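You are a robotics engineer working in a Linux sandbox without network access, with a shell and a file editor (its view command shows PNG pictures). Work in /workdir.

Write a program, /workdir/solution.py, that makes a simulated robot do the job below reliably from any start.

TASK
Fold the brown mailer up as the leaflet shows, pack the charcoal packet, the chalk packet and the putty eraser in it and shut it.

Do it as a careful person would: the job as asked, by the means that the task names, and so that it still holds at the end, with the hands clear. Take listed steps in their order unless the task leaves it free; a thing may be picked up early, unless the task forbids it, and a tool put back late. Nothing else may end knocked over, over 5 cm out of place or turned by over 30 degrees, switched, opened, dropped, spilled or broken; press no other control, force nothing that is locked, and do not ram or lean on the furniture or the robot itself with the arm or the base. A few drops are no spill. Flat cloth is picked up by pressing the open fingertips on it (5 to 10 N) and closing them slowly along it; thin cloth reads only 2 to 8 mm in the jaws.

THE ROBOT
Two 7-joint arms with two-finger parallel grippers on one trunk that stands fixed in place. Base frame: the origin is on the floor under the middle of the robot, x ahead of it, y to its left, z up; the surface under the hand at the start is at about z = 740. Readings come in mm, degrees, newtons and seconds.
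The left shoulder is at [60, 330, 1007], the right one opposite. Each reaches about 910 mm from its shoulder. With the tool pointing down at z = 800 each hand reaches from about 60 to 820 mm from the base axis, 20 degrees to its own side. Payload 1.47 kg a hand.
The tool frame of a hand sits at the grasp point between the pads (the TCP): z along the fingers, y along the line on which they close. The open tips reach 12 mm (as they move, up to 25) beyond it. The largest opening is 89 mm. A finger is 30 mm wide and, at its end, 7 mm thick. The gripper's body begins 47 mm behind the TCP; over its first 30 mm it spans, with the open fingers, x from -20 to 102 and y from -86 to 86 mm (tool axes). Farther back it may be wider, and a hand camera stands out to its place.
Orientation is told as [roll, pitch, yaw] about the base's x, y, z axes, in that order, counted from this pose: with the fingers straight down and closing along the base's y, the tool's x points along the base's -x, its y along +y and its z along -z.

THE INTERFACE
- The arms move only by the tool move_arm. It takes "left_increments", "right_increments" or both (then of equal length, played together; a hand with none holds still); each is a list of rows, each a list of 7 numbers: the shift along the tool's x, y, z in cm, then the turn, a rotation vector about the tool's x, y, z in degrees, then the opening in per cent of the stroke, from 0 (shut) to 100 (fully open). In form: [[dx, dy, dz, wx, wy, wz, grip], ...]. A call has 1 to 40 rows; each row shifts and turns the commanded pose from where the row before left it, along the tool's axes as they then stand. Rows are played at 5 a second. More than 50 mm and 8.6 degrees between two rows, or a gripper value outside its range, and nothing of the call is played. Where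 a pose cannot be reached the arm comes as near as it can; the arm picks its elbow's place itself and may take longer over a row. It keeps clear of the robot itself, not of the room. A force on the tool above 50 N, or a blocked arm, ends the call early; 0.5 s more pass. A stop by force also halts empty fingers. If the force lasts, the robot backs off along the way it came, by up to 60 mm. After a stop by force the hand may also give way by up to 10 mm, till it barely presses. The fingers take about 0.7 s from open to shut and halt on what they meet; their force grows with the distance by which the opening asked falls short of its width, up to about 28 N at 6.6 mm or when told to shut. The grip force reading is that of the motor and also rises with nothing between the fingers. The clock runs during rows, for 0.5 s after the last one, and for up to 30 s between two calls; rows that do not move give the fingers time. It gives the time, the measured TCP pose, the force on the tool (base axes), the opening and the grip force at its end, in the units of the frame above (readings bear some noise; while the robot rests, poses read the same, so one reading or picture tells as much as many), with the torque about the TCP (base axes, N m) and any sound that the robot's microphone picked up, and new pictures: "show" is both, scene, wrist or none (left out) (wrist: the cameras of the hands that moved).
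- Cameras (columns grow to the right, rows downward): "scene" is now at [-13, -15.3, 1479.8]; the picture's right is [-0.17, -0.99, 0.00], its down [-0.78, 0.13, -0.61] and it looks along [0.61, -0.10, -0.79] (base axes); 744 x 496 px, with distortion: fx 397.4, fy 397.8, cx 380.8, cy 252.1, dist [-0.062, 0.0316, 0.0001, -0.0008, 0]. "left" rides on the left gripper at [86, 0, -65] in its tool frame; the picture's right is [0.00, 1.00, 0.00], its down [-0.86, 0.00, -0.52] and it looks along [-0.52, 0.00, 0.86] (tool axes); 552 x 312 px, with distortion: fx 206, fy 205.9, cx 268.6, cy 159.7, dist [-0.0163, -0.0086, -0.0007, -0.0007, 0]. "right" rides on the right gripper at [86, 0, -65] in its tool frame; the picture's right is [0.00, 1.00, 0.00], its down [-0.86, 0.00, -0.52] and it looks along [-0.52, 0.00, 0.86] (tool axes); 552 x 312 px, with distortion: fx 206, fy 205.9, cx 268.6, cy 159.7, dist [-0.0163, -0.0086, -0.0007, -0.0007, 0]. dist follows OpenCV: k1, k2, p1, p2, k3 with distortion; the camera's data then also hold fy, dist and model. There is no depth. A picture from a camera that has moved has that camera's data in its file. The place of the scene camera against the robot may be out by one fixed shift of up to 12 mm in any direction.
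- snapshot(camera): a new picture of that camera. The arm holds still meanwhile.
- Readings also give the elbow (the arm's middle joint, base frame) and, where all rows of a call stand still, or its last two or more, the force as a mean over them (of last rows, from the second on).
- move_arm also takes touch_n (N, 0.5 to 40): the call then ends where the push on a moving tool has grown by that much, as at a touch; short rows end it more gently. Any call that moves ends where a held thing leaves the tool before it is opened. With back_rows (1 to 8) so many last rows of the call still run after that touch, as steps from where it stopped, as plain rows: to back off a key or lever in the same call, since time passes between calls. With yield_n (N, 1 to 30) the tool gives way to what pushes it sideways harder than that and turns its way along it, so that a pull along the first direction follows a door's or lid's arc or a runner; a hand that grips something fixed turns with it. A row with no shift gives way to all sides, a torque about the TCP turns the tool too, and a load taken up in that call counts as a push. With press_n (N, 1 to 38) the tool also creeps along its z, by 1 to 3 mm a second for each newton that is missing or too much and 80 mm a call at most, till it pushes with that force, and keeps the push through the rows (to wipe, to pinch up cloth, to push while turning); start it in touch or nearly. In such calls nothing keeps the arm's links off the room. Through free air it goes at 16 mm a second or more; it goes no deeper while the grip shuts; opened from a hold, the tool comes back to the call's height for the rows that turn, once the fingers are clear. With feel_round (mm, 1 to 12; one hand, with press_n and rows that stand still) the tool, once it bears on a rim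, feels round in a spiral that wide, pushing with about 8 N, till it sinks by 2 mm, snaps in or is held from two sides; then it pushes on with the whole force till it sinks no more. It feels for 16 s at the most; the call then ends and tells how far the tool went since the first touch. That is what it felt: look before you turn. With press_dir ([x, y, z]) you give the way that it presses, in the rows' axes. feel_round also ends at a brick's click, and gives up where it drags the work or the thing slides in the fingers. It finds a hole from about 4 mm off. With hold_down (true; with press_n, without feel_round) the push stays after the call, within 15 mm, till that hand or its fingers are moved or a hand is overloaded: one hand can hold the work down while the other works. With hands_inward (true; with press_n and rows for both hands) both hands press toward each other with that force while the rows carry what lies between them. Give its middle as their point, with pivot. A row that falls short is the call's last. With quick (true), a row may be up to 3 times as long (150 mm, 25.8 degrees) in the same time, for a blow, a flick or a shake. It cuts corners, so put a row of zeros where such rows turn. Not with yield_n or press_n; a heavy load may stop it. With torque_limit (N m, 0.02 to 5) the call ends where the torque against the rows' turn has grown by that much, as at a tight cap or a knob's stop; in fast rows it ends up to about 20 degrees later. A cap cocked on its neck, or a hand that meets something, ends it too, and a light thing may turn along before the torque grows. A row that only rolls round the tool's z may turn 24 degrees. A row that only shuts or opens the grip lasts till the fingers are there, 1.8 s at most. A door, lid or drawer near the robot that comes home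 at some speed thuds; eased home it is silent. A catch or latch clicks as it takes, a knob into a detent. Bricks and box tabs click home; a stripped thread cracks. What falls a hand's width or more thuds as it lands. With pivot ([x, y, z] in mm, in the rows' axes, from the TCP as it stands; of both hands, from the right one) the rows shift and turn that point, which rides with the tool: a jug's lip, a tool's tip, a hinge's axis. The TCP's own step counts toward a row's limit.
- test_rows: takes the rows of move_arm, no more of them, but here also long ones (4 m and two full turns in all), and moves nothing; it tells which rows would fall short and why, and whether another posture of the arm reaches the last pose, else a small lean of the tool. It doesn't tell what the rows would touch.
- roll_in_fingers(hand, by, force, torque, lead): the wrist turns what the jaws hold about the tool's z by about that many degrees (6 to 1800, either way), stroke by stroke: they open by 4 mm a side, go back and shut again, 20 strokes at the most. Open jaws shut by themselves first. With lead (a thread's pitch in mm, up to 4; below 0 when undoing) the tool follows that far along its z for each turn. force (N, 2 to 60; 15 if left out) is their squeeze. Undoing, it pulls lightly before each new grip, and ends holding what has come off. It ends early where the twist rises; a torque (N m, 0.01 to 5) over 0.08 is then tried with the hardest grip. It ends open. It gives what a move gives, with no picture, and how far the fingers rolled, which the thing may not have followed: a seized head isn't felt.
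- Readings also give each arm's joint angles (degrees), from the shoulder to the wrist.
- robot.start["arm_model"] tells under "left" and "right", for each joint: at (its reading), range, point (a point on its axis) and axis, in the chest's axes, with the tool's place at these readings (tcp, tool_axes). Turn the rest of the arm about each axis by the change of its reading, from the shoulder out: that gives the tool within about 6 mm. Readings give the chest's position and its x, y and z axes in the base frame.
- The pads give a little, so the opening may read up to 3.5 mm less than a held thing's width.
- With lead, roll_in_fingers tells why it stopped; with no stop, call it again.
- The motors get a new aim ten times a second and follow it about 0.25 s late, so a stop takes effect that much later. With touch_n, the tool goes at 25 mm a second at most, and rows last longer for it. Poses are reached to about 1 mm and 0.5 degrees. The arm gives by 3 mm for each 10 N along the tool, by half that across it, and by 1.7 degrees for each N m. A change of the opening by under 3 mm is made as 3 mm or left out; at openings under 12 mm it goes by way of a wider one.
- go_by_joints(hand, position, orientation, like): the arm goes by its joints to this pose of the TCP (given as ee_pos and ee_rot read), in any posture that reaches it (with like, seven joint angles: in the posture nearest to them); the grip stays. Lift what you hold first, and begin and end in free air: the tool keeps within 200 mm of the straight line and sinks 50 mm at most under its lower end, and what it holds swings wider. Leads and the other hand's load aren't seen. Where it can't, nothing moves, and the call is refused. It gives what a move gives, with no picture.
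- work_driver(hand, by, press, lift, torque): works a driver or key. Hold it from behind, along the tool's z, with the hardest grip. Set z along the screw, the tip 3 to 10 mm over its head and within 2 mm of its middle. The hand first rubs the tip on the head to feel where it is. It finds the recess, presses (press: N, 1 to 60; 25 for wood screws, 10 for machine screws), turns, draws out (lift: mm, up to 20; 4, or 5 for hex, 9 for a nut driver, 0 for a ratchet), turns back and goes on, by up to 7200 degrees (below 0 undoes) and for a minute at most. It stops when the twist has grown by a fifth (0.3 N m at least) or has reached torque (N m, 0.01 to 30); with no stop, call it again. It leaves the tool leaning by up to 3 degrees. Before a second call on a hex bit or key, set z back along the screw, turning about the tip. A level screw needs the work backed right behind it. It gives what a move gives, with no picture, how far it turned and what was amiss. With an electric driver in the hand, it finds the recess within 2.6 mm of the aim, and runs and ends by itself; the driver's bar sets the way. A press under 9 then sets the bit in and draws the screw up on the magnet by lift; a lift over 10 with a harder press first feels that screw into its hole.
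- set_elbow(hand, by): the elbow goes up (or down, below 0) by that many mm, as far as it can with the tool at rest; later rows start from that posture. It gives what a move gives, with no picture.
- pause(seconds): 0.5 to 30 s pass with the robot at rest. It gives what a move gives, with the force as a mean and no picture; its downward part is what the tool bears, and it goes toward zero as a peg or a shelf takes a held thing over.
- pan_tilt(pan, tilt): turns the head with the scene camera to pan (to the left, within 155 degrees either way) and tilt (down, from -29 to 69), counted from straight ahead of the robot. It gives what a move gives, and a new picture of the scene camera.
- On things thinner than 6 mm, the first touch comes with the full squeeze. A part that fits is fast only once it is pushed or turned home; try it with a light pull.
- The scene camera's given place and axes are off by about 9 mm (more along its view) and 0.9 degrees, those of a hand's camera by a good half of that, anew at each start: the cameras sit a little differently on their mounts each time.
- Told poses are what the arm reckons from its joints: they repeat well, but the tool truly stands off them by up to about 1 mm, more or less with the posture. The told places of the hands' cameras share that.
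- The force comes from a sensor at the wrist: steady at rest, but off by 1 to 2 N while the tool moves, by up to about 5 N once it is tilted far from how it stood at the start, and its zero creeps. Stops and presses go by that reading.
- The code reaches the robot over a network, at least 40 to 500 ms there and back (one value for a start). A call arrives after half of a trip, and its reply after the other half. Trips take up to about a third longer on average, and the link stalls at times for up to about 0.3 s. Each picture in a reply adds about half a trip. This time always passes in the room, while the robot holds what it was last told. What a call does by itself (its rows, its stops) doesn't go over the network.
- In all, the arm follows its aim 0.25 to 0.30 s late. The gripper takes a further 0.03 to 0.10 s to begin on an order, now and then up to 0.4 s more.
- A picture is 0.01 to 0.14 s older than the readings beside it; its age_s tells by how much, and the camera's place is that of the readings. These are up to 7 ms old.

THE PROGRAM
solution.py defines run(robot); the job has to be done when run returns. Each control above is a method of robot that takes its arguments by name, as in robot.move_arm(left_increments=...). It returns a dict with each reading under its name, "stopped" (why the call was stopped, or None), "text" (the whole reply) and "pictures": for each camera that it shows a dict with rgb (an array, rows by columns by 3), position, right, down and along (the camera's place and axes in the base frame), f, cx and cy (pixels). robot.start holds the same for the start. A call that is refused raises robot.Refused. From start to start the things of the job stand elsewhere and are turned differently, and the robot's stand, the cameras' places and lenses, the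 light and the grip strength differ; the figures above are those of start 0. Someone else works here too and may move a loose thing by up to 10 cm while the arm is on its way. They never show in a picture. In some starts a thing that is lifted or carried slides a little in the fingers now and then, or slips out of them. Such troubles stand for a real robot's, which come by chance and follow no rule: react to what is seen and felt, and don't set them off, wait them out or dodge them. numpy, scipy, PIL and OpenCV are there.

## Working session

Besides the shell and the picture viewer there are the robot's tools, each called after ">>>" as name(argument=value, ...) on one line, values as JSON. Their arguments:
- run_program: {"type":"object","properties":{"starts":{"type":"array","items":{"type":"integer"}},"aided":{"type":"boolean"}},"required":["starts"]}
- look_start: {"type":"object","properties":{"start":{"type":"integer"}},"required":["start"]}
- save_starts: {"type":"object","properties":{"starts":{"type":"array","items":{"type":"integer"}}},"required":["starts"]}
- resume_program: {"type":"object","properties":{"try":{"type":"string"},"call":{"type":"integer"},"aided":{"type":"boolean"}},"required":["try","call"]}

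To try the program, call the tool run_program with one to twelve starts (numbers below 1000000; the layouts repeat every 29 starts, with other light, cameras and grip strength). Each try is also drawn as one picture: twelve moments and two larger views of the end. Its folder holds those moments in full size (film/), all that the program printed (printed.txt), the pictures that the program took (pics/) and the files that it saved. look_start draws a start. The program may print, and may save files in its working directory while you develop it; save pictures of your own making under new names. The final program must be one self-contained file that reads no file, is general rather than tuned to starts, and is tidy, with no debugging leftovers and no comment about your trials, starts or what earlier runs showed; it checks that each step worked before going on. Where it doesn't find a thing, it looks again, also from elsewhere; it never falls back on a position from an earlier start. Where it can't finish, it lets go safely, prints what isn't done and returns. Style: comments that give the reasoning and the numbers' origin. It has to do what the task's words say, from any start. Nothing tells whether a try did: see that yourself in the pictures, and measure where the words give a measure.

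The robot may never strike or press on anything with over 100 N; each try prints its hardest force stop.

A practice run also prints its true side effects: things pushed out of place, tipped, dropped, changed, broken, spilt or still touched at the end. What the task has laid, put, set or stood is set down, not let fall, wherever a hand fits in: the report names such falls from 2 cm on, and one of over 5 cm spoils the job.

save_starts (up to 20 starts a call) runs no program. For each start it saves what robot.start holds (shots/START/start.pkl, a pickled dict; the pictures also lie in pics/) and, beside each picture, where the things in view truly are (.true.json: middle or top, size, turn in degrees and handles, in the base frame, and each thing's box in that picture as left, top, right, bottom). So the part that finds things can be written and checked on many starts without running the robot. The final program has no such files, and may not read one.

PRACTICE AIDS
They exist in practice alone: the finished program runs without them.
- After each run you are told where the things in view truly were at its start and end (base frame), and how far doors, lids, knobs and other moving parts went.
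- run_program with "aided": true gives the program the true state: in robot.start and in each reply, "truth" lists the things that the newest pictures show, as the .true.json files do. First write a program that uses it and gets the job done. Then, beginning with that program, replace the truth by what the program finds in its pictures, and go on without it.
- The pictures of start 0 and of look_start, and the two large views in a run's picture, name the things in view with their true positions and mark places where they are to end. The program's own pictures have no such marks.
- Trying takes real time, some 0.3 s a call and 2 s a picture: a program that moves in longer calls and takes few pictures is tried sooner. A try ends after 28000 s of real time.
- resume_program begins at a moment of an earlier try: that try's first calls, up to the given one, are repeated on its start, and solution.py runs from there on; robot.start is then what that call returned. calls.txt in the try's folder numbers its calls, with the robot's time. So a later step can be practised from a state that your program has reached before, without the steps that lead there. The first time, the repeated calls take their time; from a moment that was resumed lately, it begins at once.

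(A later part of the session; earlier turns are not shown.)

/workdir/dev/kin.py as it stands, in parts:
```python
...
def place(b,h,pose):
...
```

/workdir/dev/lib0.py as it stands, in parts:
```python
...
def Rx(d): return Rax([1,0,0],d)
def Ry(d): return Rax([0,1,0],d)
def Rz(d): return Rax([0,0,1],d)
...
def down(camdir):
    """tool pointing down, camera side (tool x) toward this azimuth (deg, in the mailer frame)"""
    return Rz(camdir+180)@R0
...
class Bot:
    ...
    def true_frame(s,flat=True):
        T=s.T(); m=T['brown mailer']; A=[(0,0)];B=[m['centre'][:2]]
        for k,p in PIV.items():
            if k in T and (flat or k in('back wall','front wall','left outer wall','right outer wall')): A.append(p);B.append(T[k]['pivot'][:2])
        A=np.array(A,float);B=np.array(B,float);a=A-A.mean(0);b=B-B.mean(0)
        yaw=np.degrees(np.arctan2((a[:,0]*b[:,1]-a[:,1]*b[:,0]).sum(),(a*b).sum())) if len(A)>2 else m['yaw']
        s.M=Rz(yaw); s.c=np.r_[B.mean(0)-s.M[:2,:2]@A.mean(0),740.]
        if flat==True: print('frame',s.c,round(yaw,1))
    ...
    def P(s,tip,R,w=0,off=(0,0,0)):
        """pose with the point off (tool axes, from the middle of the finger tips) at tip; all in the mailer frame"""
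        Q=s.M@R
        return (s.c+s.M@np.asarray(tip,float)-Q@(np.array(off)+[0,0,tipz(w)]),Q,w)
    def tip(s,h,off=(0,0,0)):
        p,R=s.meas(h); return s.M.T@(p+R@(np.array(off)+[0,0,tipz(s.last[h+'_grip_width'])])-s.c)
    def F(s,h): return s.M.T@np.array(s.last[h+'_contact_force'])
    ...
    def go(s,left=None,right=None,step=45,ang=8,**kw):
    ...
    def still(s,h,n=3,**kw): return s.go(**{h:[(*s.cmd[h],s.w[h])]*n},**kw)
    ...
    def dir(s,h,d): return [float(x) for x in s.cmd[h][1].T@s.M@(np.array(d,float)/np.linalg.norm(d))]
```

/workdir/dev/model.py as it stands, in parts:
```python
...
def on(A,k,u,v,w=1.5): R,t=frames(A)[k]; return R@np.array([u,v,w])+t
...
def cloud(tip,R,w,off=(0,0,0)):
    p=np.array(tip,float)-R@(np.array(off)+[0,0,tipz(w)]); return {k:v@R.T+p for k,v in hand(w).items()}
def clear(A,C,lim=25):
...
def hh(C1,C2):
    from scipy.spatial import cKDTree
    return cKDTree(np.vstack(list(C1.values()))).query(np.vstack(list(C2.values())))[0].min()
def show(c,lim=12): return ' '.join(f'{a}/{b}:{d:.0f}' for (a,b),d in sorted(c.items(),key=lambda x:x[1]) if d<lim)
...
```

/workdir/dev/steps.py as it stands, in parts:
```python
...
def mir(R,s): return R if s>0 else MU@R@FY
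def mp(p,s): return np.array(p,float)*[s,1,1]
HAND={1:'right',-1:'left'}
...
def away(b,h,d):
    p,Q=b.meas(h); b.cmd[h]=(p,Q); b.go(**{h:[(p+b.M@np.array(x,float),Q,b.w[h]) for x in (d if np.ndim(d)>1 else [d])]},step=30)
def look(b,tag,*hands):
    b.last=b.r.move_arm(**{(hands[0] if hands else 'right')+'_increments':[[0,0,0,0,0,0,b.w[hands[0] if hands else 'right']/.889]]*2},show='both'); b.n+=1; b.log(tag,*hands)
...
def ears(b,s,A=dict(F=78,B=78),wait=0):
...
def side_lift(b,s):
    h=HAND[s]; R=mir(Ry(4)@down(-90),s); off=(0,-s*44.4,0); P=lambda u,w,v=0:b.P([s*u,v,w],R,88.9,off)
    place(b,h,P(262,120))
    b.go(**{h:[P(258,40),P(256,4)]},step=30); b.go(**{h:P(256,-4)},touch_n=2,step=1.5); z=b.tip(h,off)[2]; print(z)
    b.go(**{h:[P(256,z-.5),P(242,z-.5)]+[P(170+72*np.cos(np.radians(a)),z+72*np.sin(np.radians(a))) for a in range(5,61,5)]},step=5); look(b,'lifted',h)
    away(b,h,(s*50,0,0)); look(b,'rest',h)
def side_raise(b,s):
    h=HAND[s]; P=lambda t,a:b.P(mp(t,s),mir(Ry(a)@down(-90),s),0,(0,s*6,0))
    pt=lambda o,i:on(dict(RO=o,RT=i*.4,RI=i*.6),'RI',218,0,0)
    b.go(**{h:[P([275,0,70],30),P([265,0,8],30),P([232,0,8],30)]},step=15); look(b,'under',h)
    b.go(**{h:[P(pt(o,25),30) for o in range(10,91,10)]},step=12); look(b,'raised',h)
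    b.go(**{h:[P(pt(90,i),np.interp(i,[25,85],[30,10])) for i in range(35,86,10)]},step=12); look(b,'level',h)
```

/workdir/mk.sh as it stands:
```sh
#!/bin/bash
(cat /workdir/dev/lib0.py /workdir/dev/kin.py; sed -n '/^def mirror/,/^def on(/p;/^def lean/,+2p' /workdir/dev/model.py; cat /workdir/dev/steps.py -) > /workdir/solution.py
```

>>> resume_program(try="029_start27", call=82, aided=true)

```text
start 27: the program ran to its end; ended at 286 s after 15 calls; force stops 0; side effects: mailer is still touched; mailer left inner is still touched; picture: runs/031_start27/film.png
truly, at the start (base frame, mm): brown mailer middle [489.0, 147.0, 741.0], turned -90.0 degrees; charcoal packet middle [591.0, -275.0, 757.0], turned -101.0 degrees; brown mailer inside top [493.0, 147.0, 743.0], turned -90.0 degrees; chalk packet middle [507.0, -254.0, 757.0], turned -104.0 degrees; putty eraser middle [428.0, -234.0, 757.0], turned -107.0 degrees; brown mailer back wall middle [577.0, 147.0, 741.0], turned to -0.0 degrees (shut 90.0, open 0.0); brown mailer left back ear middle [575.0, 260.0, 741.0], turned to 0.0 degrees (shut 90.0, open 0.0); brown mailer left outer wall middle [489.0, 277.0, 741.0], turned to -0.0 degrees (shut 90.0, open 0.0); brown mailer lid middle [663.0, 147.0, 741.0], turned to -0.0 degrees (shut 90.0, open 0.0); brown mailer left lid wing middle [662.0, 256.0, 741.0], turned to 0.0 degrees (shut 90.0, open 0.0); brown mailer left wall top middle [489.0, 317.0, 741.0], turned to 0.0 degrees (shut 90.0, open 0.0); brown mailer front wall middle [401.0, 147.0, 741.0], turned to -0.0 degrees (shut 90.0, open 0.0); brown mailer right back ear middle [575.0, 35.0, 741.0], turned to 0.0 degrees (shut 90.0, open 0.0); brown mailer left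 front ear middle [402.0, 260.0, 741.0], turned to -0.0 degrees (shut 90.0, open 0.0); brown mailer right outer wall middle [488.0, 17.0, 741.0], turned to -0.0 degrees (shut 90.0, open 0.0); brown mailer left inner wall middle [489.0, 356.0, 741.0], turned to 0.0 degrees (shut 90.0, open 0.0)
truly, at the end (base frame, mm): brown mailer middle [474.0, 152.0, 741.0], turned -87.0 degrees; charcoal packet middle [591.0, -275.0, 757.0], turned -101.0 degrees; brown mailer inside top [478.0, 153.0, 743.0], turned -87.0 degrees; chalk packet middle [507.0, -254.0, 757.0], turned -104.0 degrees; putty eraser middle [428.0, -234.0, 757.0], turned -107.0 degrees; brown mailer left inner wall middle [472.0, 210.0, 822.0], turned to 77.5 degrees (shut 90.0, open 0.0); brown mailer left wall top middle [470.0, 246.0, 818.0], turned to 12.5 degrees (shut 90.0, open 0.0); brown mailer front wall middle [411.0, 150.0, 776.0], turned to 71.3 degrees (shut 90.0, open 0.0); brown mailer back wall middle [539.0, 155.0, 776.0], turned to 69.4 degrees (shut 90.0, open 0.0); brown mailer left outer wall middle [470.0, 246.0, 778.0], turned to 88.9 degrees (shut 90.0, open 0.0); brown mailer left front ear middle [429.0, 241.0, 782.0], turned to 89.0 degrees (shut 90.0, open 0.0); brown mailer right outer wall middle [480.0, 23.0, 742.0], turned to 0.0 degrees (shut 90.0, open 0.0); brown mailer right front ear middle [417.0, 37.0, 775.0], turned to -0.1 degrees (shut 90.0, open 0.0); brown mailer right back ear middle [544.0, 43.0, 774.0], turned to -1.2 degrees (shut 90.0, open 0.0); brown mailer lid middle [568.0, 157.0, 857.0], turned to 0.9 degrees (shut 90.0, open 0.0); brown mailer left lid wing middle [563.0, 265.0, 856.0], turned to 0.1 degrees (shut 90.0, open 0.0)
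truly, parts that move: brown mailer back wall turns from 90 (shut) to 0 (open) degrees: -0 at the start, -0 to 69.4 on the way, 69.4 at the end; brown mailer left back ear turns from 90 (shut) to 0 (open) degrees: 0 at the start, 0 to 89 on the way, 89 at the end; brown mailer left outer wall turns from 90 (shut) to 0 (open) degrees: -0 at the start, -0 to 88.9 on the way, 88.9 at the end; brown mailer lid turns from 90 (shut) to 0 (open) degrees: -0 at the start, -0 to 0.9 on the way, 0.9 at the end; brown mailer left lid wing turns from 90 (shut) to 0 (open) degrees: 0 at the start, 0 to 0.1 on the way, 0.1 at the end; brown mailer left wall top turns from 90 (shut) to 0 (open) degrees: 0 at the start, 0 to 12.5 on the way, 12.5 at the end; brown mailer front wall turns from 90 (shut) to 0 (open) degrees: -0 at the start, -0 to 71.3 on the way, 71.3 at the end; brown mailer right back ear turns from 90 (shut) to 0 (open) degrees: 0 at the start, -1.2 to 0 on the way, -1.2 at the end
[1] start l:[462.8 362.  747.1] F[0.1 0.  0.2] r:[473.9 120.5 751.6] F[-0.3 -0.8 29.7] B=69 F=71 LBe=80 RBe=-1 LFe=80 [473. 151. 741.]
   > stopped in row 5 (left hand): the force on the tool changed 
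0.5392848014246283 4, -143.5]
left_elbow: [140.8, 529.9, 1211.8]
right_ee_pos: [474.1, 106.1, 771.7]
right_ee_rot: [1.6, 35.9, -86.1]
right_contact_force: [-1.0, -1.8, 3.4]
right_ft_torque: [0.0, 0.0, -0.01]
right_grip_width: 0.0
right_grip_force: 22.5
right_joint angles: [167.6, -55.0, -127.0, 115.7, -36.0, 12.1, -38.9]
right_elbow: [321.0, -344.9, 1149.0]
left joints allow a turn about the tool's z of: [40.0, -360.0]
chest position: [0.1, -0.1, 1006.9]
chest axes: [[1.0, 0.0, 0.0001], [0.0, 1.0, 0.0], [-0.0001, 0.0, 1.0]]
head pan, tilt: [-0.7, 55.3]
stopped in row 5 (left hand): the force on the tool changed by as much as was asked; the commanded pose now lies on the row's line, as far along as the tool got
[ 1.7 -1.1  3.4]
[3] touched l:[-211.7   -0.2    3.6] F[-0.1  0.   0.3] r:[30.2 -0.1 12. ] F[ 0.2 -0.2  2.1] B=69 F=71 LBe=80 RBe=-1 LFe=80 [-0.4  0.4  1. ]
[5] held l:[-211.5   -0.5    3.9] F[ 0.2 -0.   0.2] r:[28.7  0.9 11.6] F[ 9.5 -6.9 30. ] B=69 F=71 LBe=80 RBe=-1 LFe=80 [-1.3  1.5  1. ]
[7] lifted l:[-164.1    0.8   68.9] F[-5.6 -2.3  7.6] r:[28.6  1.  11.6] F[ 9.1 -6.5 29.6] B=69 F=71 LBe=80 RBe=-1 LFe=80 LT=7 LI=56 [-1.3  1.5  1. ]
[9] rest l:[-211.5    0.6   65.3] F[-0.2  0.1 -0.1] B=69 F=71 LBe=80 RBe=-1 LFe=80 LI=26 [-1.3  1.5  1. ]
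[11] under l:[-234.7   -0.2    2.5] F[-0.4  0.9  2.3] B=69 F=71 Lid=1 RBe=-1 LT=1 LI=28 [-1.3  1.5  1. ]
[13] raised l:[-77.8  -0.8 119.1] F[-0.5  0.4  0.7] B=69 F=71 LO=80 LBe=85 RBe=-1 LFe=86 LT=7 LI=43 [-1.3  1.5  1. ]
[15] level l:[-48.1  -0.9  84.1] F[-0.2  0.9  1.4] B=69 F=71 LO=89 Lid=1 LBe=89 RBe=-1 LFe=89 LT=12 LI=78 [-1.3  1.5  1. ]
```

```bash
cd /workdir
tail -1 runs/031_start27/calls.txt; ./mk.sh <<'E'
def run(robot):
    b=Bot(robot); b.w=dict(left=0,right=0); look(b,'start','left','right'); b.true_frame(False)
    s=-1; h='left'; R=mir(down(-90),s); P=lambda a,o,w:b.P([s*(a+o)/2,0,w],R,o-a)
    b.go(left=[P(48,48,84),P(48,115,84)],step=10); look(b,'open',h)
    b.go(left=[P(50,108,70)],step=5)
    for al,r in ((20,42),(35,44),(50,47),(65,52),(75,56),(83,58),(90,58)):
        a=np.radians(al); cu=87-r*np.cos(a)-1.5*np.sin(a); cw=75-r*np.sin(a)+1.5*np.cos(a)
        b.go(left=[P(cu,95,cw)],step=4); look(b,f'{al} w={b.last["left_grip_width"]} g={b.last["left_grip_force"]}',h)
    b.go(left=[b.P([s*90,0,16],R,0)]*3); look(b,f'w={b.last["left_grip_width"]}',h)
E
```

```text
97 285.3 s move_arm
```

>>> resume_program(try="031_start27", call=97, aided=true)

```text
start 27: the program ran to its end; ended at 314 s after 21 calls; force stops 0; side effects: mailer is still touched; mailer left side is still touched; mailer left inner is still touched; picture: runs/032_start27/film.png
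truly, at the start (base frame, mm): brown mailer middle [489.0, 147.0, 741.0], turned -90.0 degrees; charcoal packet middle [591.0, -275.0, 757.0], turned -101.0 degrees; brown mailer inside top [493.0, 147.0, 743.0], turned -90.0 degrees; chalk packet middle [507.0, -254.0, 757.0], turned -104.0 degrees; putty eraser middle [428.0, -234.0, 757.0], turned -107.0 degrees; brown mailer back wall middle [577.0, 147.0, 741.0], turned to -0.0 degrees (shut 90.0, open 0.0); brown mailer left back ear middle [575.0, 260.0, 741.0], turned to 0.0 degrees (shut 90.0, open 0.0); brown mailer left outer wall middle [489.0, 277.0, 741.0], turned to -0.0 degrees (shut 90.0, open 0.0); brown mailer lid middle [663.0, 147.0, 741.0], turned to -0.0 degrees (shut 90.0, open 0.0); brown mailer left lid wing middle [662.0, 256.0, 741.0], turned to 0.0 degrees (shut 90.0, open 0.0); brown mailer left wall top middle [489.0, 317.0, 741.0], turned to 0.0 degrees (shut 90.0, open 0.0); brown mailer front wall middle [401.0, 147.0, 741.0], turned to -0.0 degrees (shut 90.0, open 0.0); brown mailer right back ear middle [575.0, 35.0, 741.0], turned to 0.0 degrees (shut 90.0, open 0.0); brown mailer left front ear middle [402.0, 260.0, 741.0], turned to -0.0 degrees (shut 90.0, open 0.0); brown mailer right outer wall middle [488.0, 17.0, 741.0], turned to -0.0 degrees (shut 90.0, open 0.0); brown mailer left inner wall middle [489.0, 356.0, 741.0], turned to 0.0 degrees (shut 90.0, open 0.0)
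truly, at the end (base frame, mm): brown mailer middle [474.0, 153.0, 741.0], turned -87.0 degrees; charcoal packet middle [591.0, -275.0, 757.0], turned -101.0 degrees; brown mailer inside top [478.0, 153.0, 743.0], turned -87.0 degrees; chalk packet middle [507.0, -254.0, 757.0], turned -104.0 degrees; putty eraser middle [428.0, -234.0, 757.0], turned -107.0 degrees; brown mailer left inner wall middle [470.0, 240.0, 782.0], turned to 120.5 degrees (shut 90.0, open 0.0); brown mailer left outer wall middle [470.0, 246.0, 778.0], turned to 90.3 degrees (shut 90.0, open 0.0); brown mailer left wall top middle [470.0, 243.0, 816.0], turned to 59.1 degrees (shut 90.0, open 0.0); brown mailer left front ear middle [429.0, 241.0, 782.0], turned to 89.9 degrees (shut 90.0, open 0.0); brown mailer left back ear middle [513.0, 245.0, 782.0], turned to 89.9 degrees (shut 90.0, open 0.0); brown mailer front wall middle [411.0, 150.0, 776.0], turned to 70.6 degrees (shut 90.0, open 0.0); brown mailer back wall middle [539.0, 156.0, 776.0], turned to 68.8 degrees (shut 90.0, open 0.0); brown mailer right outer wall middle [481.0, 23.0, 742.0], turned to 0.0 degrees (shut 90.0, open 0.0); brown mailer right front ear middle [417.0, 37.0, 775.0], turned to -0.1 degrees (shut 90.0, open 0.0); brown mailer right back ear middle [544.0, 43.0, 774.0], turned to -1.2 degrees (shut 90.0, open 0.0); brown mailer right wall top middle [482.0, -17.0, 742.0], turned to -0.2 degrees (shut 90.0, open 0.0)
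truly, parts that move: brown mailer back wall turns from 90 (shut) to 0 (open) degrees: -0 at the start, -0 to 69.4 on the way, 68.8 at the end; brown mailer left back ear turns from 90 (shut) to 0 (open) degrees: 0 at the start, 0 to 93.5 on the way, 89.9 at the end; brown mailer left outer wall turns from 90 (shut) to 0 (open) degrees: -0 at the start, -0 to 91.5 on the way, 90.3 at the end; brown mailer lid turns from 90 (shut) to 0 (open) degrees: -0 at the start, -0 to 0.9 on the way, 0.9 at the end; brown mailer left lid wing turns from 90 (shut) to 0 (open) degrees: 0 at the start, 0 to 0.1 on the way, 0.1 at the end; brown mailer left wall top turns from 90 (shut) to 0 (open) degrees: 0 at the start, 0 to 59.1 on the way, 59.1 at the end; brown mailer front wall turns from 90 (shut) to 0 (open) degrees: -0 at the start, -0 to 71.3 on the way, 70.6 at the end; brown mailer right back ear turns from 90 (shut) to 0 (open) degrees: 0 at the start, -1.2 to 0 on the way, -1.2 at the end
[1] start l:[469.5 198.5 824.2] F[0.9 0.1 1.5] r:[475.3 122.1 751.6] F[-5.8 -8.2 29.1] B=69 F=71 LO=89 Lid=1 LBe=89 RBe=-1 LFe=89 LT=12 LI=78 [474. 152. 741.]
[3] open l:[-81.6  -0.2  84.1] F[-0.2 -0.4  0.9] B=69 F=71 LO=76 LBe=83 RBe=-1 LFe=84 LT=10 LI=92 [-0.6 -0.2  1. ]
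   resume 3 stopped in row 3 (left hand): the held thing left the tool; 
[7] 20 w=47.6 g=1.0 l:[-71.1   0.   62.6] F[-0.1 -0.4  1.2] B=69 F=71 LO=90 LBe=90 RBe=-1 LFe=90 LT=10 LI=104 [-0.6 -0.2  1. ]
[9] 35 w=44.9 g=0.0 l:[-72.9  -0.5  51.7] F[-0.1  0.4  1.1] B=69 F=71 LO=90 LBe=89 RBe=-1 LFe=89 LT=9 LI=116 [-0.6 -0.2  1. ]
[11] 50 w=38.4 g=1.1 l:[-75.5   0.1  40. ] F[-1.2  1.1  1.6] B=69 F=71 LO=90 LBe=90 RBe=-1 LFe=90 LT=9 LI=130 [-0.6 -0.2  1. ]
[13] 65 w=32.9 g=2.6 l:[-78.4   0.   30.4] F[-1.5  0.6  4.8] B=69 F=71 LO=90 LBe=90 RBe=-1 LFe=90 LT=15 LI=135 [-0.6 -0.2  1. ]
[15] 75 w=25.3 g=3.4 l:[-82.5   0.4  23.3] F[-0.6  0.8  4.3] B=69 F=71 LO=90 LBe=90 RBe=-1 LFe=90 LT=34 LI=128 [-0.6 -0.2  1. ]
[17] 83 w=19.1 g=5.8 l:[-86.    0.7  20.1] F[-1.3  0.5  5.1] B=69 F=71 LO=90 LBe=90 RBe=-1 LFe=90 LT=46 LI=124 [-0.6 -0.2  1. ]
[19] 90 w=12.0 g=6.0 l:[-89.7   0.4  18.1] F[-1.3  1.3  2.7] B=69 F=71 LO=90 LBe=90 RBe=-1 LFe=90 LT=57 LI=121 [-0.6 -0.2  1. ]
[21] w=9.2 l:[-90.2   0.5  18. ] F[-3.1  0.6  4.6] B=69 F=71 LO=90 LBe=90 RBe=-1 LFe=90 LT=59 LI=120 [-0.6 -0.2  1. ]
```

```bash
cd /workdir && tail -1 runs/032_start27/calls.txt; ls runs/032_start27/pics | tail -6; python3 -c "
import cv2,glob,numpy as np
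f=lambda k:cv2.imread(sorted(glob.glob('runs/032_start27/pics/*_%s.png'%k))[-1])
a=cv2.imread('runs/032_start27/film.png')[600:,640:]
s=cv2.resize(f('scene')[130:330,230:460],None,fx=2,fy=2,interpolation=cv2.INTER_CUBIC)
cv2.imwrite('v.png',np.hstack([a,s]))"
```

```text
118 313.6 s move_arm
149_scene.json
149_scene.png
151_left.json
151_left.png
151_scene.json
151_scene.png
```

View /workdir/v.png

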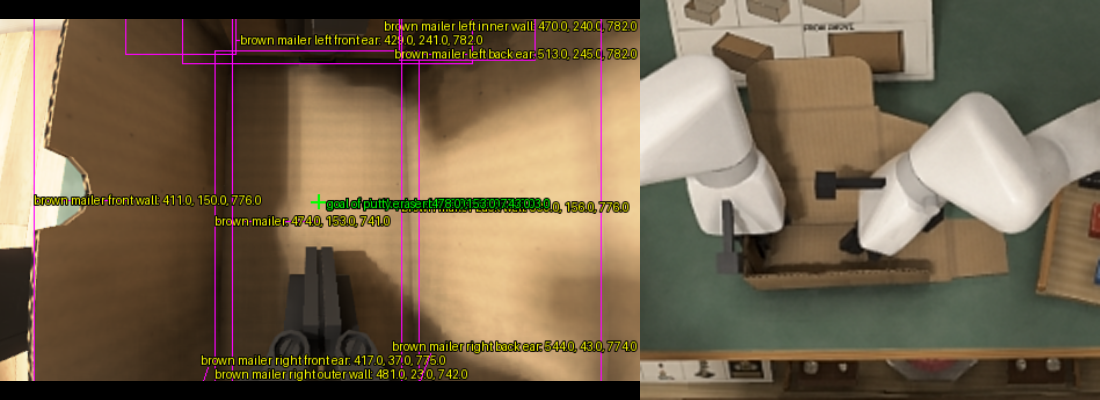

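```bash
cd /workdir
./mk.sh <<'E'
def run(robot):
    b=Bot(robot); b.w=dict(left=0,right=0); look(b,'start','left','right'); b.true_frame(False)
    s=-1; h='left'; R=mir(down(-90),s)
    for w in (15,13,11,9,7,5,3):
        b.go(left=[b.P([s*90,0,w],R,0)],step=1); look(b,f'w={b.last["left_grip_width"]}',h)
        if b.F(h)[2]>30: break
    b.go(left=[b.P([s*90,0,w],R,30)],step=1); look(b,f'w={b.last["left_grip_width"]}',h)
    b.go(left=[b.P([s*90,0,w+10],R,30)],step=1); look(b,f'w={b.last["left_grip_width"]}',h)
E
```

```text
(no output)
```

>>> resume_program(try="032_start27", call=118, aided=true)

```text
start 27: the program ran to its end; ended at 335 s after 15 calls; force stops 0; side effects: mailer is still touched; mailer left inner is still touched; picture: runs/033_start27/film.png
truly, at the start (base frame, mm): brown mailer middle [489.0, 147.0, 741.0], turned -90.0 degrees; charcoal packet middle [591.0, -275.0, 757.0], turned -101.0 degrees; brown mailer inside top [493.0, 147.0, 743.0], turned -90.0 degrees; chalk packet middle [507.0, -254.0, 757.0], turned -104.0 degrees; putty eraser middle [428.0, -234.0, 757.0], turned -107.0 degrees; brown mailer back wall middle [577.0, 147.0, 741.0], turned to -0.0 degrees (shut 90.0, open 0.0); brown mailer left back ear middle [575.0, 260.0, 741.0], turned to 0.0 degrees (shut 90.0, open 0.0); brown mailer left outer wall middle [489.0, 277.0, 741.0], turned to -0.0 degrees (shut 90.0, open 0.0); brown mailer lid middle [663.0, 147.0, 741.0], turned to -0.0 degrees (shut 90.0, open 0.0); brown mailer left lid wing middle [662.0, 256.0, 741.0], turned to 0.0 degrees (shut 90.0, open 0.0); brown mailer left wall top middle [489.0, 317.0, 741.0], turned to 0.0 degrees (shut 90.0, open 0.0); brown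 mailer front wall middle [401.0, 147.0, 741.0], turned to -0.0 degrees (shut 90.0, open 0.0); brown mailer right back ear middle [575.0, 35.0, 741.0], turned to 0.0 degrees (shut 90.0, open 0.0); brown mailer left front ear middle [402.0, 260.0, 741.0], turned to -0.0 degrees (shut 90.0, open 0.0); brown mailer right outer wall middle [488.0, 17.0, 741.0], turned to -0.0 degrees (shut 90.0, open 0.0); brown mailer left inner wall middle [489.0, 356.0, 741.0], turned to 0.0 degrees (shut 90.0, open 0.0)
truly, at the end (base frame, mm): brown mailer middle [475.0, 153.0, 741.0], turned -87.0 degrees; charcoal packet middle [591.0, -275.0, 757.0], turned -101.0 degrees; brown mailer inside top [479.0, 153.0, 743.0], turned -87.0 degrees; chalk packet middle [507.0, -254.0, 757.0], turned -104.0 degrees; putty eraser middle [428.0, -234.0, 757.0], turned -107.0 degrees; brown mailer left outer wall middle [470.0, 246.0, 778.0], turned to 89.6 degrees (shut 90.0, open 0.0); brown mailer left inner wall middle [471.0, 234.0, 783.0], turned to 112.7 degrees (shut 90.0, open 0.0); brown mailer left wall top middle [471.0, 244.0, 817.0], turned to 55.8 degrees (shut 90.0, open 0.0); brown mailer left front ear middle [429.0, 241.0, 782.0], turned to 89.3 degrees (shut 90.0, open 0.0); brown mailer left back ear middle [513.0, 245.0, 782.0], turned to 89.3 degrees (shut 90.0, open 0.0); brown mailer front wall middle [411.0, 150.0, 776.0], turned to 70.6 degrees (shut 90.0, open 0.0); brown mailer back wall middle [539.0, 156.0, 776.0], turned to 68.8 degrees (shut 90.0, open 0.0); brown mailer right outer wall middle [481.0, 23.0, 742.0], turned to 0.0 degrees (shut 90.0, open 0.0); brown mailer right front ear middle [417.0, 37.0, 775.0], turned to -0.1 degrees (shut 90.0, open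 0.0); brown mailer right back ear middle [545.0, 43.0, 774.0], turned to -1.2 degrees (shut 90.0, open 0.0); brown mailer left lid wing middle [564.0, 266.0, 856.0], turned to 0.1 degrees (shut 90.0, open 0.0)
truly, parts that move: brown mailer back wall turns from 90 (shut) to 0 (open) degrees: -0 at the start, -0 to 69.4 on the way, 68.8 at the end; brown mailer left back ear turns from 90 (shut) to 0 (open) degrees: 0 at the start, 0 to 89.3 on the way, 89.3 at the end; brown mailer left outer wall turns from 90 (shut) to 0 (open) degrees: -0 at the start, -0 to 91.5 on the way, 89.6 at the end; brown mailer lid turns from 90 (shut) to 0 (open) degrees: -0 at the start, -0 to 0.9 on the way, 0.9 at the end; brown mailer left lid wing turns from 90 (shut) to 0 (open) degrees: 0 at the start, 0 to 0.1 on the way, 0.1 at the end; brown mailer left wall top turns from 90 (shut) to 0 (open) degrees: 0 at the start, 0 to 66.8 on the way, 55.8 at the end; brown mailer front wall turns from 90 (shut) to 0 (open) degrees: -0 at the start, -0 to 71.3 on the way, 70.6 at the end; brown mailer right back ear turns from 90 (shut) to 0 (open) degrees: 0 at the start, -1.2 to 0 on the way, -1.2 at the end
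[1] start l:[470.9 242.6 758.1] F[0.5 3.  4.5] r:[475.7 122.6 751.6] F[-4.9 -7.4 28.5] B=69 F=71 LO=90 Lid=1 RBe=-1 LFe=90 LT=59 LI=120 [474. 153. 741.]
[3] w=9.2 l:[-89.9   0.7  18. ] F[-3.8 -0.5 14.1] B=69 F=71 LO=90 RBe=-1 LFe=90 LT=60 LI=120 [-0.2  0.6  1. ]
[5] w=9.2 l:[-89.9   0.9  17.9] F[-4.9 -2.4 19. ] B=69 F=71 LO=90 RBe=-1 LFe=90 LT=60 LI=119 [-0.2  0.6  1. ]
[7] w=9.2 l:[-89.9   0.9  17.9] F[-6.3 -4.1 24.3] B=69 F=71 LO=90 RBe=-1 LFe=90 LT=61 LI=119 [-0.2  0.6  1. ]
[9] w=9.2 l:[-89.9   0.9  17.7] F[-7.6 -5.7 29.1] B=69 F=71 LO=90 RBe=-1 LFe=90 LT=62 LI=118 [-0.2  0.6  1. ]
[11] w=9.2 l:[-89.8   1.2  16.2] F[-7.8 -6.5 31.5] B=69 F=71 LO=90 RBe=-1 LFe=90 LT=65 LI=115 [-0.2  0.6  1. ]
[13] w=30.4 l:[-88.2  -1.3   6.6] F[ 0.2 -1.6  7.4] B=69 F=71 LO=90 RBe=-1 LFe=90 LT=67 LI=103 [-0.2  0.6  1. ]
[15] w=30.4 l:[-88.8  -1.1  14.8] F[0.4 0.4 0.3] B=69 F=71 LO=90 RBe=-1 LFe=89 LT=56 LI=113 [-0.2  0.6  1. ]
```

```bash
cd /workdir && cat > dev/t.py <<'E'
exec(open('/workdir/dev/model.py').read())
MU=np.diag([-1.,1,1]); FY=np.diag([1.,-1,1])
def mir(R,s): return R if s>0 else MU@R@FY
def wp(A,k,u,r,n): return on(A,k,u,(51.5+r)*(1 if k=='B' else -1),1.5+n)
L=cloud((-90,0,18),mir(down(-90),-1),9)
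for a in (66,90):
    A=dict(F=a,B=a,LO=90,LT=90,LI=90,LBe=90,LFe=90)
    for nm,R in [('a',Rx(-30)@Ry(55)@down(180)),('b',Rz(25)@Ry(60)@down(180)),('c',Rz(35)@Ry(65)@down(180)),('d',Rz(20)@Ry(60)@down(90))]:
        C=cloud(wp(A,'B',70,50,-12),R,0); print(a,nm,show(clear(A,C),20))
    for nm,R in [('f',Rx(25)@Ry(20)@down(180)),('f2',Rx(25)@Ry(20)@down(0)),('f3',Rz(-35)@Ry(65)@down(180))]:
        C=cloud(wp(A,'F',50,50,-12),R,0); print(a,nm,show(clear(A,C),20),hh(C,L))
E
python3 dev/t.py
```

```text
66 a rib-/B:-1 link/RBe:-1 link/RW:-1 body/RW:-1 rib-/RBe:-1 rib-/RW:2 rib-/Lid:3 pad-/B:3 pad-/RBe:4 pad-/Lid:7 pad-/RW:7 link/B:8 pad+/B:9 pad+/RBe:10 cam/Lid:12 cam/RW:12 link/Lid:12 pad+/Lid:13 pad+/RW:13 cam/Tuck:13 body/RBe:15 rib+/B:16 rib+/RBe:17 rib+/Lid:19 rib+/RW:20
66 b pad-/B:-1 body/RW:-1 rib-/B:-1 link/RW:-1 rib-/RBe:-1 link/RBe:0 pad-/Lid:2 pad-/RW:2 pad+/B:3 pad-/RBe:3 pad+/Lid:5 pad+/RW:6 rib-/RW:6 cam/RW:7 rib-/Lid:9 pad+/RBe:9 link/B:10 rib+/B:12 rib+/Lid:14 body/RBe:14 rib+/RW:15 rib+/RBe:16 cam/Lid:16 link/Lid:17 cam/Tuck:19
66 c pad-/B:-1 rib-/B:-0 body/RW:-0 pad+/B:3 rib-/RBe:3 pad-/Lid:4 cam/RW:5 link/RW:5 pad-/RBe:6 pad-/RW:6 pad+/Lid:7 link/RBe:7 pad+/RW:9 rib-/RW:10 rib-/Lid:11 pad+/RBe:12 cam/Lid:13 rib+/B:13 link/B:14 rib+/Lid:16 cam/Tuck:16 rib+/RW:18 body/RBe:19 rib+/RBe:19 link/Lid:20
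66 d pad-/RBe:-1 pad-/B:-1 link/RW:-1 pad+/B:-1 rib-/B:-1 body/RW:-1 pad+/RBe:-1 rib-/RBe:1 link/RBe:1 rib-/RW:2 rib-/Lid:4 rib+/B:7 pad-/RW:8 rib+/RBe:8 link/B:8 pad-/Lid:10 link/Lid:11 pad+/RW:13 body/RBe:14 pad+/Lid:16 body/Lid:17 rib+/RW:19
66 f rib+/F:-1 pad+/F:4 link/F:9 pad-/F:10 pad+/RFe:16 rib-/F:17 link/RFe:18 pad-/RFe:19 73.78639266687057
66 f2 rib-/F:-1 pad-/F:4 link/F:9 pad+/F:10 pad-/RFe:16 rib+/F:17 link/RFe:18 pad+/RFe:19 104.34937843686839
66 f3 pad+/F:-1 link/RFe:-0 rib+/F:-0 pad-/F:3 link/F:6 body/RFe:7 rib+/RFe:12 rib-/F:13 pad+/RFe:18 110.21069684583948
90 a link/RW:-1 body/RW:-1 rib-/B:-0 pad-/B:0 rib-/RBe:2 pad-/RBe:3 link/RBe:5 pad+/B:6 pad+/RBe:8 rib-/Lid:9 rib-/RW:11 pad-/Lid:15 link/B:15 rib+/B:15 pad-/RW:17 rib+/RBe:17 body/RBe:20 link/Lid:20
90 b body/RW:-1 rib-/B:2 pad-/B:3 rib-/RBe:6 link/RW:7 pad-/Lid:7 pad+/B:8 link/RBe:9 rib-/Lid:9 pad-/RW:10 rib-/RW:12 pad+/Lid:12 pad-/RBe:12 pad+/RW:16 cam/RW:16 link/B:16 body/RBe:17 rib+/B:18 pad+/RBe:18
90 c pad-/B:3 rib-/B:4 pad+/B:8 body/RW:8 rib-/RBe:8 pad-/Lid:9 rib-/Lid:12 pad+/Lid:12 pad-/RW:13 link/RBe:13 pad-/RBe:14 rib-/RW:15 link/RW:17 pad+/RW:18 rib+/B:19
90 d pad-/B:-1 pad+/B:-1 body/RW:1 pad+/RBe:2 pad-/RBe:2 rib-/B:4 rib+/B:7 rib-/Lid:7 link/RW:8 rib+/RBe:9 rib-/RBe:9 pad-/RW:10 rib-/RW:10 link/RBe:10 pad-/Lid:10 pad+/RW:15 link/B:15 pad+/Lid:16 body/RBe:18 link/Lid:19
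90 f rib+/F:2 pad+/F:4 pad-/F:9 link/F:17 rib-/F:19 73.07501783421797
90 f2 rib-/F:2 pad-/F:4 pad+/F:9 link/F:17 rib+/F:19 91.96696624332203
90 f3 pad+/F:3 rib+/F:4 link/RFe:4 pad-/F:8 body/RFe:13 link/F:17 rib-/F:19 rib+/RFe:19 98.03734670165359
```

```bash
cd /workdir
cat >> dev/steps.py <<'E'
def press(b,h,N):
    kw=dict(press_n=N,hold_down=True,press_dir=b.dir(h,[0,0,-1])); w=b.w[h]
    b.still(h,6,**kw)
    for i in range(2):
        f=np.array(b.last[h+'_contact_force'])*[1,1,0]
        if np.linalg.norm(f)<2.5: break
        p,Q=b.cmd[h]; b.go(**{h:[(p+.7*f,Q,w)]*4},**kw)
def ear_pinch(b,s):
    h=HAND[s]; R=mir(Rx(10)@down(-90),s); P=lambda u,w,o:b.P([s*u,2,w],R,o)
    place(b,h,P(110,150,36)); b.go(**{h:[P(95,100,36),P(95,26,36)]},step=20)
    b.go(**{h:[P(90,26,12),P(90,26,0),P(90,26,0)]},step=3); look(b,f'pinched {b.last[h+"_grip_width"]}',h)
    b.go(**{h:[P(90,12,0)]},step=3); look(b,'down',h)
    press(b,h,35); look(b,'pressed',h)
E
./mk.sh <<'E'
def run(robot):
    b=Bot(robot); b.w=dict(left=0,right=0); look(b,'start','left'); b.true_frame(False)
    away(b,'left',(-40,0,90))
    away(b,'right',[(0,0,15),(40,0,80),(120,0,170)]); look(b,'free','left'); b.true_frame(False)
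    ear_pinch(b,-1); b.true_frame(False)
    ears(b,1,dict(F=90,B=90),wait=10)
E
```

```text
(no output)
```

>>> resume_program(try="028_start27", call=77, aided=true)

```text
start 27: the program ran to its end; ended at 316 s after 27 calls; force stops 0; side effects: mailer is still touched; mailer left front ear is still touched; mailer left back ear is still touched; mailer left side is still touched; picture: runs/034_start27/film.png
truly, at the start (base frame, mm): brown mailer middle [489.0, 147.0, 741.0], turned -90.0 degrees; charcoal packet middle [591.0, -275.0, 757.0], turned -101.0 degrees; brown mailer inside top [493.0, 147.0, 743.0], turned -90.0 degrees; chalk packet middle [507.0, -254.0, 757.0], turned -104.0 degrees; putty eraser middle [428.0, -234.0, 757.0], turned -107.0 degrees; brown mailer back wall middle [577.0, 147.0, 741.0], turned to -0.0 degrees (shut 90.0, open 0.0); brown mailer left back ear middle [575.0, 260.0, 741.0], turned to 0.0 degrees (shut 90.0, open 0.0); brown mailer left outer wall middle [489.0, 277.0, 741.0], turned to -0.0 degrees (shut 90.0, open 0.0); brown mailer lid middle [663.0, 147.0, 741.0], turned to -0.0 degrees (shut 90.0, open 0.0); brown mailer left lid wing middle [662.0, 256.0, 741.0], turned to 0.0 degrees (shut 90.0, open 0.0); brown mailer left wall top middle [489.0, 317.0, 741.0], turned to 0.0 degrees (shut 90.0, open 0.0); brown mailer front wall middle [401.0, 147.0, 741.0], turned to -0.0 degrees (shut 90.0, open 0.0); brown mailer right back ear middle [575.0, 35.0, 741.0], turned to 0.0 degrees (shut 90.0, open 0.0); brown mailer left front ear middle [402.0, 260.0, 741.0], turned to -0.0 degrees (shut 90.0, open 0.0); brown mailer right outer wall middle [488.0, 17.0, 741.0], turned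 to -0.0 degrees (shut 90.0, open 0.0); brown mailer left inner wall middle [489.0, 356.0, 741.0], turned to 0.0 degrees (shut 90.0, open 0.0)
truly, at the end (base frame, mm): brown mailer middle [468.0, 144.0, 742.0], turned -88.0 degrees; brown mailer inside top [472.0, 145.0, 743.0], turned -88.0 degrees; putty eraser middle [428.0, -234.0, 757.0], turned -107.0 degrees; brown mailer left front ear middle [438.0, 234.0, 775.0], turned to 89.0 degrees (shut 90.0, open 0.0); brown mailer left outer wall middle [464.0, 274.0, 741.0], turned to 0.0 degrees (shut 90.0, open 0.0); brown mailer right wall top middle [475.0, -25.0, 742.0], turned to 0.0 degrees (shut 90.0, open 0.0); brown mailer right inner wall middle [476.0, -64.0, 742.0], turned to 0.2 degrees (shut 90.0, open 0.0); brown mailer right outer wall middle [473.0, 15.0, 742.0], turned to -0.0 degrees (shut 90.0, open 0.0); brown mailer left wall top middle [462.0, 314.0, 742.0], turned to 0.3 degrees (shut 90.0, open 0.0); brown mailer right front ear middle [443.0, 45.0, 776.0], turned to 67.5 degrees (shut 90.0, open 0.0); brown mailer right back ear middle [500.0, 54.0, 776.0], turned to 85.1 degrees (shut 90.0, open 0.0); brown mailer front wall middle [419.0, 143.0, 778.0], turned to 92.7 degrees (shut 90.0, open 0.0); brown mailer back wall middle [519.0, 146.0, 778.0], turned to 91.0 degrees (shut 90.0, open 0.0); brown mailer right lid wing middle [521.0, 38.0, 863.0], turned to 0.1 degrees (shut 90.0, open 0.0); brown mailer left lid wing middle [513.0, 255.0, 863.0], turned to 0.1 degrees (shut 90.0, open 0.0); brown mailer left inner wall middle [461.0, 353.0, 742.0], turned to 0.3 degrees (shut 90.0, open 0.0)
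truly, parts that move: brown mailer back wall turns from 90 (shut) to 0 (open) degrees: -0 at the start, -0 to 91.2 on the way, 91 at the end; brown mailer left back ear turns from 90 (shut) to 0 (open) degrees: 0 at the start, 0 to 89.5 on the way, 88.9 at the end; brown mailer left outer wall turns from 90 (shut) to 0 (open) degrees: -0 at the start, -0 to 0.1 on the way, 0 at the end; brown mailer lid turns from 90 (shut) to 0 (open) degrees: -0 at the start, -0 to 1.1 on the way, 0.6 at the end; brown mailer left lid wing turns from 90 (shut) to 0 (open) degrees: 0 at the start, 0 to 0.1 on the way, 0.1 at the end; brown mailer left wall top turns from 90 (shut) to 0 (open) degrees: 0 at the start, 0 to 0.3 on the way, 0.3 at the end; brown mailer front wall turns from 90 (shut) to 0 (open) degrees: -0 at the start, -0 to 92.8 on the way, 92.7 at the end; brown mailer right back ear turns from 90 (shut) to 0 (open) degrees: 0 at the start, -1.2 to 145.6 on the way, 85.1 at the end
[1] start l:[482.3 310.5 786.6] F[-0.1 -0.1  0.2] B=69 F=71 LBe=80 RBe=-1 LFe=80 [473. 151. 741.]
OFF right 17.1 1.6
[4] free l:[-199.9   17.4  136.2] F[-0.1  0.2  0.3] LBe=80 RBe=-1 LFe=80 [ 3.5 -1.8  1. ]
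[9] pinched 3.2 l:[-89.4   1.9  26.6] F[-0.4 -1.1  3.7] B=69 F=71 Lid=1 LBe=82 LFe=82 [6.4 1.  1. ]
[11] down l:[-86.2   3.3  18.3] F[ 1.7 -3.  18.2] B=76 F=81 Lid=1 LBe=86 LFe=86 [6.4 1.  2. ]
[14] pressed l:[-86.4   3.2   5.5] F[ 1.3  1.6 34.7] B=90 F=93 Lid=1 LBe=89 RBe=-1 LFe=89 [4.3 0.1 2. ]
[18] ear F r:[ 67.5 -17.9  33.6] F[0.5 0.7 0.3] B=91 F=93 RBe=-1 LFe=89 RFe=147 [-2.7  1.5  2. ]
[20] rest r:[160.1 -11.   44.2] F[-0.1  0.   0. ] B=91 F=93 LBe=89 RBe=-1 LFe=89 RFe=92 [-1.9 -1.6  2. ]
[23] ear B r:[66.6 16.3 27.9] F[ 0.7 -0.6  0.2] B=91 F=93 RBe=145 LFe=89 RFe=100 [-1.9 -1.6  2. ]
[25] rest r:[160.6   7.9  38.1] F[ 0.3 -0.5  0.2] B=91 F=93 RBe=85 LFe=89 RFe=68 [-0.9 -2.6  2. ]
```

```bash
cd /workdir
tail -1 runs/034_start27/calls.txt; python3 - <<'E'
import re
s=open('/workdir/dev/steps.py').read()
s=s.replace("b.go(**{h:[P(258,40),P(256,4)]},step=30); b.go(**{h:P(256,-4)},touch_n=2,step=1.5); z=b.tip(h,off)[2]; print(z)","b.go(**{h:[P(258,40),P(256,4)]},step=30); b.go(**{h:P(256,-1.5)},step=3); z=b.tip(h,off)[2]; print(z,b.F(h))")
s+='''def front_ear(b,s,A,end=(70,27)):
    h=HAND[s]; R=mir(Ry(10)@down(0),s); P=lambda u,n,up=0:b.P(mp(wp(A,'F',u,45,n),s)+[0,0,up],R)
    place(b,h,P(150,-30,100)); b.go(**{h:[P(130,-25)]},step=30)
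    b.go(**{h:[P(128,-8),P(126,15),P(115,30),P(95,36),P(*end)]},step=10); look(b,'ear F',h)
    b.last=b.r.pause(seconds=5)
    b.go(**{h:[P(90,34),P(115,34),P(150,34,30)]},step=10); look(b,'rest',h)
def side_pinch(b,s,lean=10):
    h=HAND[s]; R=mir(Rx(lean)@down(-90),s); P=lambda a,o,w:b.P([s*(a+o)/2,(84-w)*.08,w],R,o-a)
    b.go(**{h:[P(48,48,84),P(48,115,84)]},step=10); look(b,'open',h)
    b.go(**{h:[P(50,108,70)]},step=5)
    for al,r in ((20,42),(35,44),(50,47),(65,52),(75,56),(83,58),(90,58)):
        a=np.radians(al); cu=87-r*np.cos(a)-1.5*np.sin(a); cw=75-r*np.sin(a)+1.5*np.cos(a)
        b.go(**{h:[P(cu,95,cw)]},step=4)
        if al>45: look(b,f'{al} w={b.last[h+"_grip_width"]} g={b.last[h+"_grip_force"]}',h)
    b.go(**{h:[P(90,90,18)]*3}); look(b,f'w={b.last[h+"_grip_width"]}',h)
'''
open('/workdir/dev/steps.py','w').write(s)
E
./mk.sh <<'E'
def run(robot):
    b=Bot(robot); b.w=dict(left=0,right=0); look(b,'start','right','left'); b.true_frame(False)
    away(b,'right',(20,0,90))
    front_ear(b,1,dict(F=92)); b.true_frame(False)
    away(b,'right',(20,0,70))
    side_lift(b,1); b.true_frame(False); side_raise(b,1); side_pinch(b,1)
E
```

```text
104 315.8 s move_arm
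```

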